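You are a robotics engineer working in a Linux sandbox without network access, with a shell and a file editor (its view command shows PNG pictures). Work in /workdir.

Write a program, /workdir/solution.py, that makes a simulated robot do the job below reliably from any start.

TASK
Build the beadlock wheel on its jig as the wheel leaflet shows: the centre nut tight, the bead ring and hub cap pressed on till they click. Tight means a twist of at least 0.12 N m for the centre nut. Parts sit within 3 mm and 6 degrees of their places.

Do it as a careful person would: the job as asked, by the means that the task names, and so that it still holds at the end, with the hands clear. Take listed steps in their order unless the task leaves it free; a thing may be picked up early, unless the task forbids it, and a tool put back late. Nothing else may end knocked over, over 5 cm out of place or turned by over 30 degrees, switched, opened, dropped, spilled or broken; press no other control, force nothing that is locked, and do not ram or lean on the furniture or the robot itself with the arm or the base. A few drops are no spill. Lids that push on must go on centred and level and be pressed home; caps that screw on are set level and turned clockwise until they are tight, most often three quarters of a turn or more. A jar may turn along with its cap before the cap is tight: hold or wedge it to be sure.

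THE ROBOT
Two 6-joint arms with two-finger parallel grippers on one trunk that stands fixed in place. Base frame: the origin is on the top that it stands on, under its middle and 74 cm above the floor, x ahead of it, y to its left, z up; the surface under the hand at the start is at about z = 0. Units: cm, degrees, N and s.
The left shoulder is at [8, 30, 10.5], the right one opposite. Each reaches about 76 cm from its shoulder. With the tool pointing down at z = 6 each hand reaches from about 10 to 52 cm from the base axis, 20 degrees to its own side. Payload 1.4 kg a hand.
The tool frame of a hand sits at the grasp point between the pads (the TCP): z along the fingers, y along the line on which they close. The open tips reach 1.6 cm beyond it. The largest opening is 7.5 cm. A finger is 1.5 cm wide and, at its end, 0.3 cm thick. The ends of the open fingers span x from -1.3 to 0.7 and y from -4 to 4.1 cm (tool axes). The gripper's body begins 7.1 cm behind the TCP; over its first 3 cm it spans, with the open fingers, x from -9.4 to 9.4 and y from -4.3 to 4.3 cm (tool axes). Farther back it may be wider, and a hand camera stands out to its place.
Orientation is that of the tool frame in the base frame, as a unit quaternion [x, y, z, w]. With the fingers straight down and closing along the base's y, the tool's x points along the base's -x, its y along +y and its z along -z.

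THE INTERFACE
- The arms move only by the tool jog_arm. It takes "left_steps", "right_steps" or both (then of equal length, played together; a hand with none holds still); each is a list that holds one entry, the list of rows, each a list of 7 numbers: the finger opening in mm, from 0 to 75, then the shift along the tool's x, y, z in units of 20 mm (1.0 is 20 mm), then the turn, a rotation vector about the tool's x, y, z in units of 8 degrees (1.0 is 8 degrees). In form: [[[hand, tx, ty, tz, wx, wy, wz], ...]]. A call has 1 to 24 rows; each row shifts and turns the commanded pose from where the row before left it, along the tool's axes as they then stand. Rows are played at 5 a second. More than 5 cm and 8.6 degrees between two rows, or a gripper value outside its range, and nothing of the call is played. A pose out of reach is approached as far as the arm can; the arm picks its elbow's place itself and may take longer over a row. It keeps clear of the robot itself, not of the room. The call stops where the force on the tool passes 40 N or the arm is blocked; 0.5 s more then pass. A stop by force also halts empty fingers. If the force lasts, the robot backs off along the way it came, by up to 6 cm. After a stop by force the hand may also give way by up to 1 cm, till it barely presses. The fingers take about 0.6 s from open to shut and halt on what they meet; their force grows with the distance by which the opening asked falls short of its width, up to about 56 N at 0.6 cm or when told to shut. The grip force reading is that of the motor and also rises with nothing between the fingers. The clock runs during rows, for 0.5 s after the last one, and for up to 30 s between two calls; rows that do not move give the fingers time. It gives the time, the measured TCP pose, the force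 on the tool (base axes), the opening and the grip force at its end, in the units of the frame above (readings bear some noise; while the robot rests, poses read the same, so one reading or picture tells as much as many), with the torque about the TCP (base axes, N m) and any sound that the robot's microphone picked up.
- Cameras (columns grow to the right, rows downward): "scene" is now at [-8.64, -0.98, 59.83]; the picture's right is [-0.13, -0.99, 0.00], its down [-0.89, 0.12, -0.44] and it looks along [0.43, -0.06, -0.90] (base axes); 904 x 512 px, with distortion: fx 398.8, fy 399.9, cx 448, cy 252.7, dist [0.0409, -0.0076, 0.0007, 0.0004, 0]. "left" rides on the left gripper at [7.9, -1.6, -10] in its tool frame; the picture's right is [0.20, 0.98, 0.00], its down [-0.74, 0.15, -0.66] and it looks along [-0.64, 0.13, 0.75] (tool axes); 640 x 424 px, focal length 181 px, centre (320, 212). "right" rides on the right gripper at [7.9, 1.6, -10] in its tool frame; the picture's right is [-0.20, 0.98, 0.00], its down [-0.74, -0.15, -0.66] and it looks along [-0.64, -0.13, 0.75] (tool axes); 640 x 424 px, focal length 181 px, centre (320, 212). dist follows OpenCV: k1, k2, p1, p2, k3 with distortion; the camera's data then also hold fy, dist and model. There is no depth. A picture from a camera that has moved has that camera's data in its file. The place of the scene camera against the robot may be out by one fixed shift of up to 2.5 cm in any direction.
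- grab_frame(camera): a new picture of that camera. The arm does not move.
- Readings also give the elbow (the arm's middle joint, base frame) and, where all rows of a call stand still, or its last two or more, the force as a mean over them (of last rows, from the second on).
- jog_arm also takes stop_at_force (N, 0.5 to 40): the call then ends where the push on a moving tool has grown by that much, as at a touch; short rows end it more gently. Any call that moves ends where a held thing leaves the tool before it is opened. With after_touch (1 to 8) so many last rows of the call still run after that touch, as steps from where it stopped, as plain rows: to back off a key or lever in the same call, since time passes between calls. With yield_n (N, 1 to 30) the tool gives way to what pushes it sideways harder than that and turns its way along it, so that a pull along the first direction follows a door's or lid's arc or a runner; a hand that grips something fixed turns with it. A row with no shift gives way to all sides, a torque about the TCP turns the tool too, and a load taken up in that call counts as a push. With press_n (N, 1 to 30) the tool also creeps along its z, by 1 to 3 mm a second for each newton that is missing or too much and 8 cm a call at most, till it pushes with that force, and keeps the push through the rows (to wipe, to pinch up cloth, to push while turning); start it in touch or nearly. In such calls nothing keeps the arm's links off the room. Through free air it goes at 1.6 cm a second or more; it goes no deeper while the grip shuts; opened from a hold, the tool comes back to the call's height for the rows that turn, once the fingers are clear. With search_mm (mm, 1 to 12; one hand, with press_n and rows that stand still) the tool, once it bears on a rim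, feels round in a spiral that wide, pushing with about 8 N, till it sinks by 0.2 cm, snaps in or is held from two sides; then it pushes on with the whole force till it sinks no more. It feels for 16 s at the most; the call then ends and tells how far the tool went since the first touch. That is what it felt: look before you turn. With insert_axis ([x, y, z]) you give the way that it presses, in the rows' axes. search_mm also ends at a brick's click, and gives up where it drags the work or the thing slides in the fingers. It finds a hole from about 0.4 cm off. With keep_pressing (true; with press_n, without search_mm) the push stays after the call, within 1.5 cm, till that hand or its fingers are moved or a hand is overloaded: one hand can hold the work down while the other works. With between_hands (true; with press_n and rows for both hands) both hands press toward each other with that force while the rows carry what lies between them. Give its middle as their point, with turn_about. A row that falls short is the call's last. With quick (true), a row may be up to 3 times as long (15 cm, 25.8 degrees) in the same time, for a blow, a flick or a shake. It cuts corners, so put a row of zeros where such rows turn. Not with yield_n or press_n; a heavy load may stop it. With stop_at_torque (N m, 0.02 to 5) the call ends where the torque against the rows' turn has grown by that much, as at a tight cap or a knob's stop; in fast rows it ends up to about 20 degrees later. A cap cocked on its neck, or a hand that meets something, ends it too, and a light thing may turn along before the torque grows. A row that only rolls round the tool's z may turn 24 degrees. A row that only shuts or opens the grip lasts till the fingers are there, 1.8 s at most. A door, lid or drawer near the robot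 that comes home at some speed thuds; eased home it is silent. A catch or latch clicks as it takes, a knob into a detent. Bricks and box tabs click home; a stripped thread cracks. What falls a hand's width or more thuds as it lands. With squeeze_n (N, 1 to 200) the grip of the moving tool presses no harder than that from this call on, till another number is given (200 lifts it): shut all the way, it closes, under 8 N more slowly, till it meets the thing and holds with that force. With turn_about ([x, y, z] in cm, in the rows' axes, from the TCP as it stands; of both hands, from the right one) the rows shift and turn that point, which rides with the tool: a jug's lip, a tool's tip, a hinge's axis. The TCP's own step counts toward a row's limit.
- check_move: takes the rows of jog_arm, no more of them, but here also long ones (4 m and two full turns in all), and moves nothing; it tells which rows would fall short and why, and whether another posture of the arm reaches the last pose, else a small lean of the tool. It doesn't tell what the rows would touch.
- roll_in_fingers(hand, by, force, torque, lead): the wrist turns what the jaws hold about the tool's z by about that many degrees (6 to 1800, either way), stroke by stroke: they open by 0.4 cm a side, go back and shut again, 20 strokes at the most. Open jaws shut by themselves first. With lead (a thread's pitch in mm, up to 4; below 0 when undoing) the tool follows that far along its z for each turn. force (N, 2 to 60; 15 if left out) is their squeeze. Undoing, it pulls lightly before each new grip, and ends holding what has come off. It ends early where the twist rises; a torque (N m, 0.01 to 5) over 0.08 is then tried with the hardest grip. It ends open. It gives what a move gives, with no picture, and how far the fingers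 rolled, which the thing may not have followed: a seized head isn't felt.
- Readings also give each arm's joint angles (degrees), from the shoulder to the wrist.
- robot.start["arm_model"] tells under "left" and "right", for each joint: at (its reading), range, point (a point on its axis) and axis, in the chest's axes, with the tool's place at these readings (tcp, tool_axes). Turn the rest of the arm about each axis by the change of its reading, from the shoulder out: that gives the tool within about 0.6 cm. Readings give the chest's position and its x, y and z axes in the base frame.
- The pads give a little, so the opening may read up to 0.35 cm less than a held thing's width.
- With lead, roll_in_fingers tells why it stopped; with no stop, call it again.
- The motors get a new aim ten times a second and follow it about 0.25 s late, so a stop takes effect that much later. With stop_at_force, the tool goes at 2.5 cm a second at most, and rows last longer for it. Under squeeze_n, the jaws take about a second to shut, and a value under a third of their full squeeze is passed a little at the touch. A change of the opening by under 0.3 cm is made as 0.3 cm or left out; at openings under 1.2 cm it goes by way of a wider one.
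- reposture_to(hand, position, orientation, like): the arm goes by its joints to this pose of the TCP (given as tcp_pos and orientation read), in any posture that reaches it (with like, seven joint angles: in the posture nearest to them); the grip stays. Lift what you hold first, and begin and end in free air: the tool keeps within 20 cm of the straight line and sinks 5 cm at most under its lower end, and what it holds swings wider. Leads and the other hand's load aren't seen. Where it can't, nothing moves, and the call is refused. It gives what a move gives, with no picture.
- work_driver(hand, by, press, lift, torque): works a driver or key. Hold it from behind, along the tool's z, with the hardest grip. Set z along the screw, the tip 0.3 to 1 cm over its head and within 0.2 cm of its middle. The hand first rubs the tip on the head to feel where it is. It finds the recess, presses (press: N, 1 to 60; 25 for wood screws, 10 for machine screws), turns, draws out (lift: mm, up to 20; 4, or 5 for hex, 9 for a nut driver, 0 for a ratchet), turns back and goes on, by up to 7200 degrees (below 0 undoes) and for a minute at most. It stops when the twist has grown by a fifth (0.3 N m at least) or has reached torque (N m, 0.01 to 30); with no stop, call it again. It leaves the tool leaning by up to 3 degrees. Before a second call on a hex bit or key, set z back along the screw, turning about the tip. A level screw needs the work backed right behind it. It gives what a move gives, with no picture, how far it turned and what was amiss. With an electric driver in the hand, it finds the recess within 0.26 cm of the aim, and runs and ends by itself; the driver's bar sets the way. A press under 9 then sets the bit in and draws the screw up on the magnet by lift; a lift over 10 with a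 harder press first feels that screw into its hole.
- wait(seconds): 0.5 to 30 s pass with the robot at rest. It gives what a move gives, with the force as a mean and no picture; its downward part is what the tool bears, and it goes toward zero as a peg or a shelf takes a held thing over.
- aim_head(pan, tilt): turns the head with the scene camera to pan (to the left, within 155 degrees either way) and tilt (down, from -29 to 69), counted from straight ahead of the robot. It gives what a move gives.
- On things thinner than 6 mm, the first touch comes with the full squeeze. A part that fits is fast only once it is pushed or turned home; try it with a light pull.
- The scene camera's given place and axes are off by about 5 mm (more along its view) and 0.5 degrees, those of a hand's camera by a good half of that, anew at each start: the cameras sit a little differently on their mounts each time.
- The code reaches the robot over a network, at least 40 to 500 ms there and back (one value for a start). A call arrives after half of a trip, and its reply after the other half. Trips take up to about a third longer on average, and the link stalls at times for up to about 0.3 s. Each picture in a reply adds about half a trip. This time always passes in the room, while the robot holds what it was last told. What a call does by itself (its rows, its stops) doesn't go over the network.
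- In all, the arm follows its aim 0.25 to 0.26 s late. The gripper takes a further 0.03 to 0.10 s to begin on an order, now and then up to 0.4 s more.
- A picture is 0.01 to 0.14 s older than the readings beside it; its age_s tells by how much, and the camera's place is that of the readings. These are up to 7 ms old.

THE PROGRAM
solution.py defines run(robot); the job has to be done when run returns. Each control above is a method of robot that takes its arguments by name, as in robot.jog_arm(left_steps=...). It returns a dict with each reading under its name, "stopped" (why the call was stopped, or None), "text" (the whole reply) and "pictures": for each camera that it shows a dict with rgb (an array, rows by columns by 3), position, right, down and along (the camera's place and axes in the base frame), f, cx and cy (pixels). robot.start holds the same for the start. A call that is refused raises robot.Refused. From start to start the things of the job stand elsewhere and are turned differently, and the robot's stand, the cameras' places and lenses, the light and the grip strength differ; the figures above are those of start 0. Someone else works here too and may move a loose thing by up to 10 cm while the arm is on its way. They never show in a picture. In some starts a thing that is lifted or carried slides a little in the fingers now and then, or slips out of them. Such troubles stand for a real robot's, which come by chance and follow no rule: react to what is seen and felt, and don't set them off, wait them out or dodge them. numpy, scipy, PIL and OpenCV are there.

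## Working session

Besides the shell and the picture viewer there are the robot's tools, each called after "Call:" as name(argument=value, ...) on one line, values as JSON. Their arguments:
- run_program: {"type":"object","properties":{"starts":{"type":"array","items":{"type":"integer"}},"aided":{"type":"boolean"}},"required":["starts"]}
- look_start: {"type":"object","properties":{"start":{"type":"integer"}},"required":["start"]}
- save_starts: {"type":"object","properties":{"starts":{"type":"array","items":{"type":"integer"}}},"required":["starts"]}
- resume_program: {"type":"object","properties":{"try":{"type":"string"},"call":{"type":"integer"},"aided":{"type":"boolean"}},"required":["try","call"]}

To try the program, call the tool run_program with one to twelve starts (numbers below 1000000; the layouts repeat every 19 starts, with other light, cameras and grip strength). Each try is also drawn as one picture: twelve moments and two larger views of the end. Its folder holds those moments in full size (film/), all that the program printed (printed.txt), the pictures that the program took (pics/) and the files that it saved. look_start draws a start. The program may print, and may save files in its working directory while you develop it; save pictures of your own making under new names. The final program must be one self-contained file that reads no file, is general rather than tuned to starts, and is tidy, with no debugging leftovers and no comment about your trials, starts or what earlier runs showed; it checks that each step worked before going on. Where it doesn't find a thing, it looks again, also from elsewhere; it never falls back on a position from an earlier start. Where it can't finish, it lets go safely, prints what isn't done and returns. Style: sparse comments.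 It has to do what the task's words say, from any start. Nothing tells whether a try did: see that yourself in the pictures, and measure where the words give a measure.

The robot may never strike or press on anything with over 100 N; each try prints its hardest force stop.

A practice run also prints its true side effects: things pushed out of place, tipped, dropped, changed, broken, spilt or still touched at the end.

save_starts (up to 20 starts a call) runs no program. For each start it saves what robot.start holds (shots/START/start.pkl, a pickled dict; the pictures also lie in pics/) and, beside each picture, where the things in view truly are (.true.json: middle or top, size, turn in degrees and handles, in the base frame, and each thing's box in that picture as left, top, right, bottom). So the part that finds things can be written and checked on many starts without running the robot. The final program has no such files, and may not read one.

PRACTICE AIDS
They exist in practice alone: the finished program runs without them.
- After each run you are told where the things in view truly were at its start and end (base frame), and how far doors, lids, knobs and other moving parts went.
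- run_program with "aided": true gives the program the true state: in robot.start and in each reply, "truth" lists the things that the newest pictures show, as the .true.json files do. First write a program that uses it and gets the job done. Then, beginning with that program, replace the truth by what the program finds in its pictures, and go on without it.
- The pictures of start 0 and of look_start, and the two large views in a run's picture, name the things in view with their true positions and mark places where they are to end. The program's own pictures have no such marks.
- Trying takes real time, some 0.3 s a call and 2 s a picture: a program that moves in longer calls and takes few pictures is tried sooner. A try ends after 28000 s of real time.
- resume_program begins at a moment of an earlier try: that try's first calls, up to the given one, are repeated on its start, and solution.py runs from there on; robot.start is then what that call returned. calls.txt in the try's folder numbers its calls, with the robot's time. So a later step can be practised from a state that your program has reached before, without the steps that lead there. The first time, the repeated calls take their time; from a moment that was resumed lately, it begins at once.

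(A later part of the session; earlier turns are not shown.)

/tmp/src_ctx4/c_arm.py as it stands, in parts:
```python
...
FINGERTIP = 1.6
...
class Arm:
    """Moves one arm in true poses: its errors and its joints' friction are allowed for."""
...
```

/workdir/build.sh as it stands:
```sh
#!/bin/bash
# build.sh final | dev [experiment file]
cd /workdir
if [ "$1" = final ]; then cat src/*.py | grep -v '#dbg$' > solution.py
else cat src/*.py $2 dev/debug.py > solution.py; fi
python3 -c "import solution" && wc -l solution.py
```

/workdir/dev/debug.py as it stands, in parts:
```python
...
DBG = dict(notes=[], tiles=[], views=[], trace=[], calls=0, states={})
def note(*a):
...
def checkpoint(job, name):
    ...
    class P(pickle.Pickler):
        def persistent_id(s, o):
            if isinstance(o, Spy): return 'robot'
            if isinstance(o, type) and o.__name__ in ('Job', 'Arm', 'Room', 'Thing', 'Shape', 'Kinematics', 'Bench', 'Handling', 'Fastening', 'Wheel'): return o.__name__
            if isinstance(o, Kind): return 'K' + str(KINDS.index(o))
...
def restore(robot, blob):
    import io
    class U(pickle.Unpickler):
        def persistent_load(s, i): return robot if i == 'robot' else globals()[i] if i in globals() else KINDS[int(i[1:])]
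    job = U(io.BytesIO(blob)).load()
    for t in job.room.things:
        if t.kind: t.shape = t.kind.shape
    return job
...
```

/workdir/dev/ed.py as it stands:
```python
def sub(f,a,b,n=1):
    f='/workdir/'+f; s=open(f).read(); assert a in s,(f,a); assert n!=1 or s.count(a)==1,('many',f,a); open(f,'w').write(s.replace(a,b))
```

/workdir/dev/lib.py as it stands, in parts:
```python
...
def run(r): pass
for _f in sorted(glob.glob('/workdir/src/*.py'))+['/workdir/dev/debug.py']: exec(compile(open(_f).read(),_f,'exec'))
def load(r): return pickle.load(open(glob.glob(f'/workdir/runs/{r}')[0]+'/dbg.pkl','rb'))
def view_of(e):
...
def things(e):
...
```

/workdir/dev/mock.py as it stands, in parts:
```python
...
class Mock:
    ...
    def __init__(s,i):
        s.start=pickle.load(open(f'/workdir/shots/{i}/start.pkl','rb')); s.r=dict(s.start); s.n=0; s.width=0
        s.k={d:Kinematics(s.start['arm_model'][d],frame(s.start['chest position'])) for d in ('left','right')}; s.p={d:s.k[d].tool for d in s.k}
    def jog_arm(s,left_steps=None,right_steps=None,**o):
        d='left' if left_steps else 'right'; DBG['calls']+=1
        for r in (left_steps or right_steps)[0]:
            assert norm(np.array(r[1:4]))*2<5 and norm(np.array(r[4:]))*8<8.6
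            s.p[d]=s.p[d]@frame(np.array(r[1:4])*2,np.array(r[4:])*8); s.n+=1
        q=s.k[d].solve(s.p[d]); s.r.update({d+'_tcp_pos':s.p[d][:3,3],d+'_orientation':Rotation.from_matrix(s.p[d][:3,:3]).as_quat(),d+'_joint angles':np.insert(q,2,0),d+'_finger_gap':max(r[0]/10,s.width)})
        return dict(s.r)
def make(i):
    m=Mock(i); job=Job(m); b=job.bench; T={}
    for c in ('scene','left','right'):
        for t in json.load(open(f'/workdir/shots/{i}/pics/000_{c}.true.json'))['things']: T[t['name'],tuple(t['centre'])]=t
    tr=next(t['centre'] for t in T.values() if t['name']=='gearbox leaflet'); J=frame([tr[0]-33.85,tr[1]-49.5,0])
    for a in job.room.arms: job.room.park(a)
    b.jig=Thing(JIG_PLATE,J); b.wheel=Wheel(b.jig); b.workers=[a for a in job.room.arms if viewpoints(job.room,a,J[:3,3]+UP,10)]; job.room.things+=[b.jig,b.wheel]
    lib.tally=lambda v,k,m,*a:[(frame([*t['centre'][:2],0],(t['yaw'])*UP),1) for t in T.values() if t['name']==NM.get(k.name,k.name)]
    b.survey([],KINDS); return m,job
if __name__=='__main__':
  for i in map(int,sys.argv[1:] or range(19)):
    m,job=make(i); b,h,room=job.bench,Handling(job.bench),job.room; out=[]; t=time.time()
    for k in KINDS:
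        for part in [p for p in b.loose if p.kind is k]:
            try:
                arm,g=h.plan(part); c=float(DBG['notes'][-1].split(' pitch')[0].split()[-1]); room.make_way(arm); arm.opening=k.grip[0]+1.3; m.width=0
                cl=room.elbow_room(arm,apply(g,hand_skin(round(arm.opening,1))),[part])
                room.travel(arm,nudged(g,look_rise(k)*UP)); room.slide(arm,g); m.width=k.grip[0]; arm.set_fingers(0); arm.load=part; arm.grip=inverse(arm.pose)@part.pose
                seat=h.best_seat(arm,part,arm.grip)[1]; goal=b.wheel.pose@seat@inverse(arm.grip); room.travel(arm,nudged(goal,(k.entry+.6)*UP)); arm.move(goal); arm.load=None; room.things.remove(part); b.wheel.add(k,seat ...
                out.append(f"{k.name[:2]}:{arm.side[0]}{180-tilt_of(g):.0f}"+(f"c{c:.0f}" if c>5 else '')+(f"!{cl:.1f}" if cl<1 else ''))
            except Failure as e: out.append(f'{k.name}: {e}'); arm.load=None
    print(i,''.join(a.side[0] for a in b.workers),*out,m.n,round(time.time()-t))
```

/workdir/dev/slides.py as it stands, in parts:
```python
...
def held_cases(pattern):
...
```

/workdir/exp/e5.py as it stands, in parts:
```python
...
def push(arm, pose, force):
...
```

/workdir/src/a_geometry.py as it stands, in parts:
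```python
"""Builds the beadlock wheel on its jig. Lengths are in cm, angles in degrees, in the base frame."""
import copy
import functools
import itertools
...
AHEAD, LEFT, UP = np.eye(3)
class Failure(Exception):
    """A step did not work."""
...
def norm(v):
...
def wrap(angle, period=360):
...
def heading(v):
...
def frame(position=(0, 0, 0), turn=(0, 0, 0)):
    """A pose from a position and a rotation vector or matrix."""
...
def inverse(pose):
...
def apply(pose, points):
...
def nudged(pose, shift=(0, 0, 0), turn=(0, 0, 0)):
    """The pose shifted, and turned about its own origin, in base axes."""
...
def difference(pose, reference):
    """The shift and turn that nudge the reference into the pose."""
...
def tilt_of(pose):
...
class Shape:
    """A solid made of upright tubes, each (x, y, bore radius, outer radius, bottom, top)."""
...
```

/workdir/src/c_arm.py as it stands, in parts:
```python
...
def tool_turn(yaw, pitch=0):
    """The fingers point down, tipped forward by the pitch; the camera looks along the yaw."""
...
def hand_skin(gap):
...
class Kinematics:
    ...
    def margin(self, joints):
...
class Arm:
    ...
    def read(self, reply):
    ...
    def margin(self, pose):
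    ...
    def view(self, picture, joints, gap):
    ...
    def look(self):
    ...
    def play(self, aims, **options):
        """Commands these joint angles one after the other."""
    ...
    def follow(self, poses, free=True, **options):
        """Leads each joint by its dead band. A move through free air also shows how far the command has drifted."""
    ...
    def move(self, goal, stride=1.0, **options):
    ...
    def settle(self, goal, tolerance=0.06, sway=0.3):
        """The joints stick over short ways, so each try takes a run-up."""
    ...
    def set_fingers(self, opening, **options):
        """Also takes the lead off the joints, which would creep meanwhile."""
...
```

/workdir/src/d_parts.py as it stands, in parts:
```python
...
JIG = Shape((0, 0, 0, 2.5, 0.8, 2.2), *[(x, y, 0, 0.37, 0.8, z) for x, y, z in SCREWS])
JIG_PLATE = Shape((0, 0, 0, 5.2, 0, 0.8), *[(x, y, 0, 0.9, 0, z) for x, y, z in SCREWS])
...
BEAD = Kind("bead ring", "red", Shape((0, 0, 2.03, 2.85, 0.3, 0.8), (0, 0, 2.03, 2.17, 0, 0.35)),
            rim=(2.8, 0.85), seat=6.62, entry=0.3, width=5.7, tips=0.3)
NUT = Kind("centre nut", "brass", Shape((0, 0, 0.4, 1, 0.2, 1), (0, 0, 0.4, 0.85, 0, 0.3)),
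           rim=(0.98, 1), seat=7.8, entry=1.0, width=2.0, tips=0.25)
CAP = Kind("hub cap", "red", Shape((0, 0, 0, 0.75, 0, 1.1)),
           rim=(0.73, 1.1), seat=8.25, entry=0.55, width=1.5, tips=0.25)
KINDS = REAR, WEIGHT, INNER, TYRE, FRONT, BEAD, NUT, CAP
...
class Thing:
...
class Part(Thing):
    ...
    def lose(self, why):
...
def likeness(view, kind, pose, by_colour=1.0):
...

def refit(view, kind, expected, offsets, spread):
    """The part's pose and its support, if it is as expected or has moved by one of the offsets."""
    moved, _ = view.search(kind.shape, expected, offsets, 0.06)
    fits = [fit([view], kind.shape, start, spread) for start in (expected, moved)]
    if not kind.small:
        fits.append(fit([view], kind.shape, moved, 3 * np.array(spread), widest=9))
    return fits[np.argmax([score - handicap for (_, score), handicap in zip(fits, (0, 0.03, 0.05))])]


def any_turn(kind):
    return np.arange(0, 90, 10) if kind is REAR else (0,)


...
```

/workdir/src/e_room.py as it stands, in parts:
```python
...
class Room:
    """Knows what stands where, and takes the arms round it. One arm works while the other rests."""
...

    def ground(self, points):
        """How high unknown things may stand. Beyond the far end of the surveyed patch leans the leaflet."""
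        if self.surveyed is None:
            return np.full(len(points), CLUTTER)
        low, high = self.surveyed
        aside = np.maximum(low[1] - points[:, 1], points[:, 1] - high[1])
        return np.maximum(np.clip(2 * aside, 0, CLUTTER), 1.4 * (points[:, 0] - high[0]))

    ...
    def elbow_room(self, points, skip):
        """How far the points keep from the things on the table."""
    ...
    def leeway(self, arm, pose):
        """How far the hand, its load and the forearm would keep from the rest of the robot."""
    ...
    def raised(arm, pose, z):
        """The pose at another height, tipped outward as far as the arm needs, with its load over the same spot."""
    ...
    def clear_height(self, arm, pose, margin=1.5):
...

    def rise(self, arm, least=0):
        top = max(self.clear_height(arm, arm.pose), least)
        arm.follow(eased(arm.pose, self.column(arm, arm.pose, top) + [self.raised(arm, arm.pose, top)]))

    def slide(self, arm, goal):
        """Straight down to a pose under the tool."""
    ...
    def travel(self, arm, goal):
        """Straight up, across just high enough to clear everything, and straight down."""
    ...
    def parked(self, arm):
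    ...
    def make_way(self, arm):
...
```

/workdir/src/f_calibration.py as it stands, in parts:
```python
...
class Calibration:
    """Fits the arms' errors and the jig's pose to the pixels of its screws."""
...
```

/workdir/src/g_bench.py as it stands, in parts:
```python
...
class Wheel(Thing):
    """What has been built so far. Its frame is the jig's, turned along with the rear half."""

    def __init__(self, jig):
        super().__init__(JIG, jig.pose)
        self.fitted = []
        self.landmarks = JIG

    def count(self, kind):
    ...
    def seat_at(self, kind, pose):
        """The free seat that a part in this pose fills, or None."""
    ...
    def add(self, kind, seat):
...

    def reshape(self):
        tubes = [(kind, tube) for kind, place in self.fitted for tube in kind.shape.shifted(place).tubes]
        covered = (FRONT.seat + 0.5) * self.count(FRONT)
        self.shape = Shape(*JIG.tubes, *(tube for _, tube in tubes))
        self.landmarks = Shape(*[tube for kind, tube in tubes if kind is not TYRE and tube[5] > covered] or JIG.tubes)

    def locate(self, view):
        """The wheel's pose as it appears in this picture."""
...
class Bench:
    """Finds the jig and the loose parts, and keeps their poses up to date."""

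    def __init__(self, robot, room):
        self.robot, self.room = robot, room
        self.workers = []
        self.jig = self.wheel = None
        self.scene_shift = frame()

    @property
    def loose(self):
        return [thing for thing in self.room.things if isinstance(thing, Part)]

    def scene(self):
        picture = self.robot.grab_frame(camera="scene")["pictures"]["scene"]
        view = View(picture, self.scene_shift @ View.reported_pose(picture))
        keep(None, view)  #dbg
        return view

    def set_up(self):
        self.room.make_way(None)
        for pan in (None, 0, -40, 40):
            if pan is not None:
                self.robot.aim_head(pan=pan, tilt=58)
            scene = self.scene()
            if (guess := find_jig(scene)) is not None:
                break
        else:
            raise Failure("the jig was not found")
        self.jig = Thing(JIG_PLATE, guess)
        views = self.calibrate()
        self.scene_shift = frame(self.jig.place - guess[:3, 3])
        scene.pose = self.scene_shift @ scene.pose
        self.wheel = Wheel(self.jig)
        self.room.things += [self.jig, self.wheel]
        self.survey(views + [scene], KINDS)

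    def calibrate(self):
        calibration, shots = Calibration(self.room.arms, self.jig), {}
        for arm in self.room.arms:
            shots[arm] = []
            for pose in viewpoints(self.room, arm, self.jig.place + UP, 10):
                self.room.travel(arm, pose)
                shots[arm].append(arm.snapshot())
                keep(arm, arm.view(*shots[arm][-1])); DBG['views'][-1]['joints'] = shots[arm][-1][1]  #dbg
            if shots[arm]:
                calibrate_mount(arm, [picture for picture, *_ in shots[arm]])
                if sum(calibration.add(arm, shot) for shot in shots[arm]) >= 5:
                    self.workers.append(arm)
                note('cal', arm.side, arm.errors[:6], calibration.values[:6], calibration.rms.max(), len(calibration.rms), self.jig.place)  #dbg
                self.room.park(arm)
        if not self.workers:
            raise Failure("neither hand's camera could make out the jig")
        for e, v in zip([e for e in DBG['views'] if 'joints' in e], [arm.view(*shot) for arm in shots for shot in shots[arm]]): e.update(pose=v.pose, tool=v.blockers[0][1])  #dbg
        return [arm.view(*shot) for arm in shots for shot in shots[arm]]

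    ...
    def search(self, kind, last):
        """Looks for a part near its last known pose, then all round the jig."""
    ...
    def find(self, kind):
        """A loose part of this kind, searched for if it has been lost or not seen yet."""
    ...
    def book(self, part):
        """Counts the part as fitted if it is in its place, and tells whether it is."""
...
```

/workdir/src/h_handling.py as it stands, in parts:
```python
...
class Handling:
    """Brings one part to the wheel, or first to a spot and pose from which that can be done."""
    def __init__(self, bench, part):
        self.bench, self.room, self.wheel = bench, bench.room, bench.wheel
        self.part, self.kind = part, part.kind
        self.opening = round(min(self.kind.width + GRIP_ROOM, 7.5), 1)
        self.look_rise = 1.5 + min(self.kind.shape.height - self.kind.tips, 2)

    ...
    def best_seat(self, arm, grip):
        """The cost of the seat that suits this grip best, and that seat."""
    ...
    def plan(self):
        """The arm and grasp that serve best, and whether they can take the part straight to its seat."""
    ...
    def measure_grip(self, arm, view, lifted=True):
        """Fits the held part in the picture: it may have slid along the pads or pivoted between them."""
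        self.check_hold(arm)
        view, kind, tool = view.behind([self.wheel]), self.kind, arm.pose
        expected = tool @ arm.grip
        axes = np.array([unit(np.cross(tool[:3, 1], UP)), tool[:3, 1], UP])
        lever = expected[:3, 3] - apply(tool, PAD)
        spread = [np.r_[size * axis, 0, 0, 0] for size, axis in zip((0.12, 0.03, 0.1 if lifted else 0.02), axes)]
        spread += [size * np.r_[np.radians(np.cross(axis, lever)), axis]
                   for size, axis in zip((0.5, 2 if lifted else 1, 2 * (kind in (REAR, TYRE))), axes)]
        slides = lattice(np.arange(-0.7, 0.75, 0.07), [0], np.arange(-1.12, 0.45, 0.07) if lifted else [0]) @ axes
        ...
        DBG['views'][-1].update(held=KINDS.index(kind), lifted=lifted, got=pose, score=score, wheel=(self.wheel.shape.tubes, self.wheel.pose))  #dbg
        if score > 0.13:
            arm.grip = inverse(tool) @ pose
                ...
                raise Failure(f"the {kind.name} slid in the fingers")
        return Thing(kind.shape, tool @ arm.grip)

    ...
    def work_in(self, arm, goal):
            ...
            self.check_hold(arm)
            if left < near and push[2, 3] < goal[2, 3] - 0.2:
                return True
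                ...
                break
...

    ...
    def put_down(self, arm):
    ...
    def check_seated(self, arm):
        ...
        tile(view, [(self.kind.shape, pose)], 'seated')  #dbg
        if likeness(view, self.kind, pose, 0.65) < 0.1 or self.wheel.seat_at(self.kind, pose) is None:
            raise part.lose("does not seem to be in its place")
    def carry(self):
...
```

```bash
cd /workdir && cat > src/i_fastening.py <<'E'


# ---------------------------------------------------------------- pressing and tightening

NUT_TRAVEL, THREAD_PITCH = 0.7, 0.125
NUT_TURN = 360 * NUT_TRAVEL / THREAD_PITCH
NUT_TORQUE = 0.23
PEG_PLAY = 8


class Fastening:
    def __init__(self, bench):
        self.bench, self.room, self.wheel = bench, bench.room, bench.wheel
        self.arm = self.centre = None
        self.turned, self.tight, self.idle_torques = 0.0, False, [0.0]

    def over_stud(self, arm, height, turn=0):
        """The tool's pose with the fingertips at this height on the wheel's axis."""
        turned = tool_turn(heading(self.centre - arm.base) + turn)
        return frame(self.centre * (1, 1, 0) + height * UP, turned) @ frame((0.05, 0, -FINGERTIP))

    def reach_over(self, height, opening, turn=0):
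        """Brings the handier arm over the stud, and finds the wheel's axis from there."""
        def handiness(arm):
            return min(arm.margin(self.over_stud(arm, height + 1)), 6) + (not self.room.parked(arm))

        self.centre = self.wheel.place
        arm = self.arm = max(self.bench.workers, key=handiness)
        self.room.make_way(arm)
        arm.opening = 7.5
        pose = self.over_stud(arm, height, turn)
        self.room.travel(arm, self.room.raised(arm, pose, pose[2, 3] + 1))
        self.centre = self.wheel.locate(arm.look())[:3, 3]
        arm.set_fingers(opening)
        return arm

    def press_home(self, kind):
        """Presses on the bead ring or the hub cap with growing force, and tells whether it clicked."""
        top, clicks = kind.seat + kind.shape.height, self.room.clicks
        opening, hardest = (4.6, 34) if kind is BEAD else (0, 26)
        for turn in (0, 70, -70):
            arm = self.reach_over(top, opening, turn)
            pose = self.over_stud(arm, top, turn)
            arm.settle(nudged(pose, 0.4 * UP), 0.1, 0.2)
            arm.move(pose, 0.25, free=False)
            for force in range(6, hardest + 1, 4):
                arm.press(pose, force)
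                note('  press', force, (difference(arm.pose, pose)[0] * 10).round(1), arm.force)  #dbg
                if self.room.clicks > clicks or norm(difference(arm.pose, pose)[0][:2]) > 0.35:
                    break
            arm.press(pose, 0)
            self.room.rise(arm)
            if self.room.clicks > clicks:
                return True
        return False

    def on_nut(self, turn):
        """The fingers follow the nut only part of its way down, to keep clear of the bead ring."""
        return self.over_stud(self.arm, NUT.seat + 0.3 - 0.5 * np.clip(self.turned / NUT_TURN, 0, 1), turn)

    @property
    def angle(self):
        return wrap(heading(self.arm.pose[:, 1]) - heading(self.on_nut(0)[:, 1]))

    def swing(self, to, **options):
        turns = np.linspace(self.angle, to, int(abs(to - self.angle) / 6.2) + 2)[1:]
        self.arm.follow([self.on_nut(turn) for turn in turns], **options)

    def grip_nut(self, turn, squeeze, tolerance):
        self.swing(turn)
        self.arm.settle(self.on_nut(turn), tolerance, 0.15)
        self.arm.set_fingers(0, squeeze_n=squeeze)
        if abs(self.arm.gap - NUT.width) > 0.45:
            raise Failure("the centre nut is not between the fingers")

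    def spin(self, start, end):
        """One light stroke on the nut. Tells whether it turned freely."""
        self.grip_nut(start, 28, 0.12)
        try:
            self.swing(end, free=False, stop_at_torque=0.12 if end < start else 0.5)
            self.idle_torques.append(self.arm.torque[2])
            free = True
        except Stopped as stop:
            if "torque" not in str(stop):
                raise
            free = False
        self.turned += start - self.angle
        note('  stroke', self.turned, (difference(self.arm.pose, self.on_nut(self.angle))[0] * 10).round(1), self.arm.torque[2], self.arm.gap)  #dbg
        self.arm.set_fingers(NUT.width + 1)
        return free

    def twist(self, start):
        """One firm stroke in small steps. Tells whether the nut came tight."""
        self.grip_nut(start, 48, 0.08)
        torques = [0.0, 0.0]
        for turn in range(start - 3, -start, -3):
            self.arm.follow([self.on_nut(turn)], free=False)
            torques.append(self.arm.torque[2] - max(np.mean(self.idle_torques), 0))
            if np.mean(torques[-3:]) > NUT_TORQUE:
                break
        note('  twist', np.array(torques), np.mean(self.idle_torques), self.arm.gap, self.arm.reply[self.arm.side + '_grip_force'])  #dbg
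        self.turned += start - self.angle
        # The wheel has turned along on the jig's peg, so it is turned back to the middle of its play.
        self.swing(self.angle + PEG_PLAY, free=False)
        self.arm.set_fingers(NUT.width + 1)
        return max(np.mean(torques[-3:]), np.mean(torques[-10:]) / 0.8) > NUT_TORQUE

    def tighten(self):
        arm = self.reach_over(NUT.seat + 0.3, NUT.width + 1)
        span = [turn for turn in range(-115, 116, 5) if arm.margin(nudged(self.on_nut(turn), 0.8 * UP)) > 4]
        if len(span) < 10:
            raise Failure("no hand can turn the centre nut")
        for _ in range(18):
            free = self.turned < 1.2 * NUT_TURN and self.spin(span[-1], span[0])
            if not free and self.twist(min(span[-1], -span[0], 50)):
                break
        else:
            raise Failure("the centre nut would not come tight")
        if self.turned < 0.6 * NUT_TURN:
            for _ in range(int(self.turned / (span[-1] - span[0])) + 1):
                self.spin(span[0], span[-1])
            raise Failure("the centre nut jammed on its way down")
        self.tight = True
        self.wheel.take_off()
        self.wheel.add(NUT, frame((NUT.seat - NUT_TRAVEL) * UP))
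        self.room.rise(arm)
E
cat > src/j_job.py <<'E'


# ---------------------------------------------------------------- the job

class Job:
    TRIES = 9

    def __init__(self, robot):
        self.room = Room([Arm(robot, side) for side in ("left", "right")])
        self.bench = Bench(robot, self.room)
        self.fastening = Fastening(self.bench)

    def steps_left(self):
        """What is still to be done, in the leaflet's order: each step's name and the call that does it."""
        steps = [] if self.room.things else [("find the jig", self.bench.set_up)]
        for kind in KINDS:
            steps += [(f"fit the {kind.name}", functools.partial(self.fit, kind))] * (kind.count - self.bench.wheel.count(kind))
            if kind in (BEAD, CAP)[self.room.clicks:]:
                steps.append((f"press the {kind.name} home", functools.partial(self.press, kind)))
            if kind is NUT and not self.fastening.tight:
                steps.append(("tighten the centre nut", self.fastening.tighten))
        return steps

    def fit(self, kind):
        part = self.bench.find(kind)
        if not self.bench.book(part):
            Handling(self.bench, part).carry()
            self.bench.book(part)

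    def press(self, kind):
        if not self.fastening.press_home(kind):
            if self.bench.wheel.fitted[-1][0] is not kind:
                raise Failure(f"the {kind.name} did not click")
            part = self.bench.wheel.take_off()
            self.room.things.append(part)
            raise part.lose("did not click")

    def free_hands(self):
        """Puts down what is still held, and lifts the open hands clear."""
        for arm in self.room.arms:
            if (part := arm.load) is not None:
                arm.set_fingers(0)
                if abs(arm.gap - part.kind.width) < 0.6:
                    Handling(self.bench, part).put_down(arm)
                else:
                    arm.load, part.pose, part.lost = None, arm.pose @ arm.grip, True
            if arm.opening < 7.5:
                arm.set_fingers(max(arm.gap + 0.8, arm.opening) if arm.opening < arm.gap - 0.2 else arm.opening)
                self.room.rise(arm)
                arm.set_fingers(7.5)

    def build(self):
        tries, troubled = collections.Counter(), False
        while steps := self.steps_left():
            name, step = steps[0]
            if not troubled: checkpoint(self, name)  #dbg
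            tries[len(steps)] += 1
            if tries[len(steps)] > self.TRIES:
                return
            try:
                if troubled:
                    self.free_hands()
                    checkpoint(self, 'again')  #dbg
                troubled = False
                step()
            except Failure as trouble:
                print(f"Trouble: {trouble}.")
                note('TROUBLE', trouble)  #dbg
                tries[len(steps)] += self.TRIES // 2 * isinstance(trouble, Missing)
                troubled = True

    def stand_back(self):
        for _ in range(3):
            try:
                self.free_hands()
                return self.room.make_way(None)
            except Failure as trouble:
                print(f"Trouble: {trouble}.")


def run(robot):
    job = Job(robot)
    if 'RESUME' in globals(): DBG['calls'] = RESUME_AT; job = restore(robot, RESUME)  #dbg
    try:
        job.build()
    finally:
        checkpoint(job, 'end')  #dbg
        job.stand_back()
        job.bench.scene()  #dbg
        left = dict(job.steps_left())
        print(f"Not done: {', '.join(left)}." if left else "The wheel is built.")
E
cat > /tmp/e.py <<'E'
import sys,re; sys.path.insert(0,'/workdir/dev')
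from ed import sub
sub('src/a_geometry.py','import copy\n','import collections\nimport copy\n')
f='src/g_bench.py'
sub(f,'''    def __init__(self, jig):
        super().__init__(JIG, jig.pose)''','''    def __init__(self):
        super().__init__(JIG, frame())''')
sub(f,'self.jig = self.wheel = None','self.jig, self.wheel = Thing(JIG_PLATE, frame()), Wheel()')
sub(f,'self.jig = Thing(JIG_PLATE, guess)','self.jig.pose = guess')
sub(f,'self.wheel = Wheel(self.jig)','self.wheel.pose = self.jig.pose')
sub(f,'''        calibration, shots = Calibration(self.room.arms, self.jig), {}
''','''        calibration, shots, self.workers = Calibration(self.room.arms, self.jig), {}, []
''')
sub(f,'''    def reshape(self):''','''    def take_off(self):
        """No longer counts the last part as fitted, and returns it."""
        kind, place = self.fitted.pop()
        self.reshape()
        return Part(kind, self.pose @ frame(place))

    def reshape(self):''')
sub('src/e_room.py','''    def ground(self, points):''','''    @property
    def clicks(self):
        """How many parts have been heard to snap home, and not to pop off again."""
        return max(sum(arm.sounds.count("snap") - arm.sounds.count("pop") for arm in self.arms), 0)

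    def ground(self, points):''')
sub('src/e_room.py','''    def rise(self, arm, least=0):
        top = max(self.clear_height(arm, arm.pose), least)''','''    def rise(self, arm):
        top = self.clear_height(arm, arm.pose)''')
f='src/h_handling.py'
sub(f,'''self.part, self.kind = part, part.kind''','''self.part, self.kind, self.clicks = part, part.kind, bench.room.clicks''')
sub(f,'if left < near and push[2, 3] < goal[2, 3] - 0.2:','if self.room.clicks > self.clicks or (left < near and push[2, 3] < goal[2, 3] - 0.2):')
sub(f,'''        if likeness(view, self.kind, pose, 0.65) < 0.1 or self.wheel.seat_at(self.kind, pose) is None:''','''        in_place = likeness(view, self.kind, pose, 0.65) > 0.1 and self.wheel.seat_at(self.kind, pose) is not None
        if not in_place and self.room.clicks == self.clicks:''')
sub('src/j_job.py','arm.set_fingers(max(arm.gap + 0.8, arm.opening) if arm.opening < arm.gap - 0.2 else arm.opening)','arm.set_fingers(arm.opening or arm.gap + 0.8)')
sub('dev/debug.py',"'Fastening', 'Wheel')","'Fastening', 'Wheel', 'Part')")
sub('dev/debug.py',"if t.kind: t.shape","if getattr(t, 'kind', None): t.shape")
f='dev/mock.py'
sub(f,"b.jig=Thing(JIG_PLATE,J); b.wheel=Wheel(b.jig);","b.jig.pose=b.wheel.pose=J;")
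sub(f,"    def jog_arm(","    def check_move(s,**k): s.checks+=1; return dict(text='')\n    checks=0\n    def jog_arm(")
s=open('/workdir/'+f).read()
s=s[:s.index("if __name__")]+'''if __name__=='__main__':
  for i in map(int,sys.argv[1:] or range(19)):
    m,job=make(i); b,room=job.bench,job.room; out=[]; t=time.time()
    for k in KINDS:
        for part in [p for p in b.loose if p.kind is k]:
          for _ in range(3):
            try:
                h=Handling(b,part); arm,g,direct=h.plan(); c=float(DBG['notes'][-1].split(' pitch')[0].split()[-1]); room.make_way(arm); arm.opening=7.5; m.width=0
                cl=room.elbow_room(apply(g,hand_skin(h.opening)),[part])
                room.travel(arm,nudged(g,h.look_rise*UP)); room.slide(arm,g); m.width=k.width; arm.set_fingers(0); lw=room.leeway(arm,g); arm.load=part; arm.grip=inverse(arm.pose)@part.pose
                out.append(f"{k.name[:2]}:{arm.side[0]}{np.degrees(np.arcsin(-g[2,0])):.0f}"+(f"c{c:.0f}" if c>5 else '')+(f"!{cl:.1f}" if cl<1 else '')+(f"L{lw:.1f}" if lw<4.5 else ''))
                if not direct: h.put_down(arm); out.append(f'->{part.place[:2].round()}'); continue
                seat=h.best_seat(arm,arm.grip)[1]; goal=b.wheel.pose@seat@inverse(arm.grip); room.travel(arm,nudged(goal,(k.entry+.6)*UP)); arm.move(goal); arm.load=None; room.things.remove(part); b.wheel.add(k,seat); room.rise(arm)
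            except Failure as e: out.append(f'{k.name}: {e}'); arm.load=None
            break
    print(i,''.join(a.side[0] for a in b.workers),*out,m.n,m.checks,round(time.time()-t))
'''
open('/workdir/'+f,'w').write(s)
E
python3 /tmp/e.py && cd dev && (python3 mock.py 0 1 2 3 4 5 6 7 8 9 > /tmp/m1 2>&1 & python3 mock.py 10 11 12 13 14 15 16 17 18 > /tmp/m2 2>&1; wait; cat /tmp/m1 /tmp/m2 | sed 's/-0\b/0/g')
```

```text
0 lr re:l0 br:r0 br:r0 br:l0 br:r8 in:l-8L2.0 ty:l0 fr:l8 be:l16 ce:r8 hu:r8 908 3 7
1 r re:r0 br:r0 br:r0 br:r0 br:r0 in:r0 ty:r0 fr:r0 be:r0 ce:r0 hu:r0 741 0 4
2 lr re:r0 br:l0 br:r0 br:l0 br:l0 in:l0 ty:l0 fr:l8 be:l8 ce:l8 hu:r8 847 1 7
3 lr re:l8 br:l0 br:r0 br:r8 br:l16 in:l0 ty:l0 fr:l-8L3.2 be:l0 ce:l8 hu:r8 856 2 6
4 lr re:r-0L4.3 br:r0 br:r0 br:l0 br:l0 in:l-8L2.2 ty:l0 fr:r0 be:l0 ce:r0 hu:r0 838 3 7
5 lr re:l-8L2.1 br:r0 br:r0 br:l0 br:r0 in:l-8L0.8 ty:l0 fr:l0 be:r0 ce:r0 hu:l0 945 7 7
6 lr re:l0 br:r0 br:r0 br:r0 br:r-8 in:l0 ty:l0 fr:r8 be:r0 ce:l8 hu:r-16L3.9 976 10 8
7 lr re:l0 br:l0 br:r0 br:r0 br:r8 in:l0 ty:l0 fr:l16 be:r8 ce:r8 hu:r8 849 1 7
8 lr re:l0 br:l16 br:l-8L3.7 br:r0 br:r8 in:l0 ty:l0 fr:l0 be:r8 ce:l0 hu:l0 890 2 7
9 lr re:r0 br:r0 br:r8 br:l8 br:r0 in:l0 ty:l0 fr:r8 be:l0 ce:r8 hu:r8 954 0 6
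10 lr re:r0 br:r-32c9L1.7 br:r0 br:r0 br:r0 in:l0 ty:l0 fr:l8 be:r0 ce:r0 hu:r8 849 2 7
11 r re:r-16c5L3.3 br:r0 br:r0 br:r0 br:r0 in:r0 ty:r0 fr:r0 be:r0 ce:r0 hu:r0 759 4 5
12 lr re:r0 br:r-8L3.5 br:r0 br:r0 br:r0 in:l8 ty:l8 fr:r0 be:r0 ce:r0 hu:r0 858 4 8
13 lr re:l0 br:l0 br:l0 br:r-0L2.5 br:r0 in:l0 ty:l0 fr:r8L4.2 be:r8 ce:r0 hu:r-0L4.3 826 8 7
14 lr re:l-8L2.8 br:r0 br:r0 br:r8 br:r0 in:r0 ty:l0 fr:l0 be:r8 ce:l8 hu:r8 945 2 7
15 lr re:l0 br:l0 br:r0 br:l0 br:r8 in:r0 ty:l0 fr:l0 be:r8 ce:l0 hu:l8 905 0 7
16 lr re:l0 br:r0 br:r0 br:r8 br:l0 in:l-16c7L0.3 ty:l0 fr:l-8c5L1.9 be:l0 ce:r8 hu:l0 936 6 7
17 lr re:r16 br:r0 br:r8 br:l0 br:l0 in:l0 ty:l0 fr:r8 be:l-0L4.0 ce:l0 hu:l0 828 1 6
18 lr re:r8 br:r8 br:r0 br:r0 br:r0 in:l0 ty:l0 fr:l-0L4.5 be:r8 ce:r32c8L2.9 hu:r8 862 5 6
```

```bash
cd /workdir/dev && cat > t.py <<'E'
from slides import *
import types
S={}
for r,e,k,c,mid,t,first in held_cases('026_*'):
    if not first: continue
    v=view_of(e); W=Thing(Shape(*e['wheel'][0]),e['wheel'][1])
    for slide in (0,.5,.9):
        arm=types.SimpleNamespace(pose=e['tool'],grip=inverse(e['tool'])@nudged(e['tool']@e['grip'],slide*UP),gap=k.width)
        part=Part(k,frame()); part.tried=[0]*5
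        h=Handling(types.SimpleNamespace(room=types.SimpleNamespace(clicks=0),wheel=W),part); DBG['views'].append({})
        got=h.measure_grip(arm,v); dv=(c-apply(got.pose,UP*mid))@e['tool'][:3,:3]*10
        S.setdefault((k.name,slide),[]).append((dv@(.78,0,.62),dv@(-.62,0,.78),DBG['views'][-1]['score']*100,tilt_of(got.pose)-t['tilt']))
for k,v in sorted(S.items()):
    v=np.array(v); print(k,'across',np.sort(v[:,0])[[0,len(v)//2,-1]].round(1),'along',np.sort(v[:,1])[[0,len(v)//2,-1]].round(1),'score',np.sort(v[:,2])[:3].round(),'tilt',np.abs(v[:,3]).max().round(1))
E
python3 t.py
```

```text
('bead ring', 0) across [0.3 0.8 3.5] along [-1.   1.1  5.9] score [37. 40. 44.] tilt 6.1
('bead ring', 0.5) across [1.  1.5 3.2] along [2.  3.  4.4] score [35. 43. 44.] tilt 3.8
('bead ring', 0.9) across [0.9 1.2 3.5] along [1.8 2.5 6. ] score [37. 44. 44.] tilt 6.0
('brass weight', 0) across [-1.1  0.3  1.1] along [-5.  -1.8 -0.1] score [22. 24. 27.] tilt 3.3
('brass weight', 0.5) across [-0.7  0.3  1.4] along [-4.5 -2.1  2.9] score [15. 22. 27.] tilt 2.3
('brass weight', 0.9) across [-0.9  0.4  1.9] along [-5.2 -2.2  9. ] score [17. 20. 24.] tilt 2.4
('centre nut', 0) across [-0.4  0.8  1.1] along [-1.1  1.6  3.2] score [36. 46. 46.] tilt 1.6
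('centre nut', 0.5) across [-0.2  0.9  1.2] along [1.8 3.4 4.3] score [36. 46. 48.] tilt 2.6
('centre nut', 0.9) across [-0.3  1.   1.2] along [2.2 4.9 5.5] score [36. 45. 47.] tilt 2.4
('front rim half', 0) across [0.1 0.9 1.9] along [0.  0.8 5.8] score [16. 17. 17.] tilt 2.3
('front rim half', 0.5) across [0.  2.  3.6] along [-0.  6.  8.] score [17. 19. 21.] tilt 6.2
('front rim half', 0.9) across [0.1 0.9 2.6] along [-0.   7.2  8.3] score [18. 19. 21.] tilt 2.3
('hub cap', 0) across [-11.6   0.3   1.3] along [-3.6 -1.1  0.4] score [13. 17. 27.] tilt 1.7
('hub cap', 0.5) across [-0.1  1.2  2.4] along [-2.8  0.1  3.9] score [16. 16. 16.] tilt 1.0
('hub cap', 0.9) across [-0.   1.1  6.6] along [-2.4 -0.2  6.1] score [10. 14. 15.] tilt 1.4
('inner ring', 0) across [-0.1  0.3  0.6] along [-0.6 -0.3  0.1] score [42. 45. 45.] tilt 1.5
('inner ring', 0.5) across [0.1 0.5 1.1] along [-0.1  0.6  1.9] score [41. 44. 45.] tilt 1.0
('inner ring', 0.9) across [0.3 0.8 0.9] along [-0.   1.4  2.5] score [41. 43. 44.] tilt 1.1
('rear rim half', 0) across [-0.2 -0.   0.2] along [-1.4 -0.3  1. ] score [38. 39. 41.] tilt 1.8
('rear rim half', 0.5) across [-0.3  0.2  1.8] along [-1.4 -0.6  2.1] score [36. 39. 39.] tilt 1.5
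('rear rim half', 0.9) across [-0.1  0.   0.7] along [-1.3 -0.7  2.8] score [37. 38. 42.] tilt 3.1
('tyre', 0) across [-1.3 -0.3  0.2] along [-0.   1.   1.5] score [34. 34. 35.] tilt 1.2
('tyre', 0.5) across [-1.2 -0.4  0.7] along [-0.   1.   1.6] score [34. 35. 36.] tilt 0.7
('tyre', 0.9) across [-1.3 -0.4  0.1] along [-0.   1.   1.6] score [34. 34. 34.] tilt 1.1
```

```bash
cd /workdir/dev && cat > /tmp/e.py <<'E'
import sys,re; sys.path.insert(0,'/workdir/dev')
from ed import sub
f='src/d_parts.py'
s=open('/workdir/'+f).read()
sub(f,s[s.index("def refit("):s.index("def any_turn")],'''def refit(view, kind, expected, offsets, spread):
    """The part's pose and its likeness, if it is as expected or has moved by one of the offsets."""
    moved, _ = view.search(kind.shape, expected, offsets, 0.06)
    poses = [fit([view], kind.shape, start, spread)[0] for start in (expected, moved)]
    if not kind.small:
        poses.append(fit([view], kind.shape, moved, 3 * np.array(spread), widest=9)[0])
    scores = [likeness(view, kind, pose, 0.65) - handicap for pose, handicap in zip(poses, (0, 0.03, 0.06))]
    return poses[np.argmax(scores)], max(scores)


''')
f='src/h_handling.py'
s=open('/workdir/'+f).read()
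sub(f,s[s.index("        if score > 0.13:"):s.index("        return Thing(kind.shape, tool @ arm.grip)")],'''        if score > 0.1:
            # One picture does not tell well which way a part went, so a fresh grip is better.
            if lifted and norm(difference(pose, expected)[0]) > 0.3 and len(self.part.tried) < 3:
                raise Failure(f"the {kind.name} slid in the fingers")
            arm.grip = inverse(tool) @ pose
''')
sub(f,"in_place = likeness(view, self.kind, pose, 0.65) > 0.1 and","in_place = score > 0.1 and")
E
python3 /tmp/e.py; python3 t.py | grep "cap\|bead\|0)"; cd ..; ./build.sh dev
```

```text
('bead ring', 0) across [0.3 0.8 1.4] along [-1.   1.1  2.2] score [24. 30. 36.] tilt 2.8
('bead ring', 0.5) across [1.  1.5 3.2] along [2.  3.  4.4] score [26. 30. 36.] tilt 3.8
('bead ring', 0.9) across [0.9 0.9 1.4] along [-0.3  2.5  2.7] score [24. 27. 33.] tilt 1.9
('brass weight', 0) across [-1.1  0.3  1.1] along [-5.  -1.6 -0.1] score [16. 18. 18.] tilt 3.3
('centre nut', 0) across [-0.7  0.8  1.1] along [-1.1  0.5  2.7] score [26. 38. 38.] tilt 1.6
('front rim half', 0) across [0.1 0.9 1.9] along [0.  0.8 5.8] score [16. 17. 17.] tilt 2.3
('hub cap', 0) across [-1.   0.3  1.6] along [-1.1 -0.4 -0.2] score [ 7.  9. 12.] tilt 1.3
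('hub cap', 0.5) across [0.3 2.6 3.7] along [-2.8  3.1  3.3] score [8. 9. 9.] tilt 0.9
('hub cap', 0.9) across [0.5 5.5 6.6] along [-2.4  5.8  6.1] score [2. 6. 6.] tilt 1.4
('inner ring', 0) across [-0.1  0.3  0.6] along [-0.6 -0.3  0.1] score [23. 28. 29.] tilt 1.5
('rear rim half', 0) across [-0.2 -0.   0.2] along [-1.4 -0.3  1. ] score [24. 27. 29.] tilt 1.8
('tyre', 0) across [-1.3 -0.3  0.2] along [-0.   1.   1.5] score [30. 31. 32.] tilt 1.2
1872 solution.py
```

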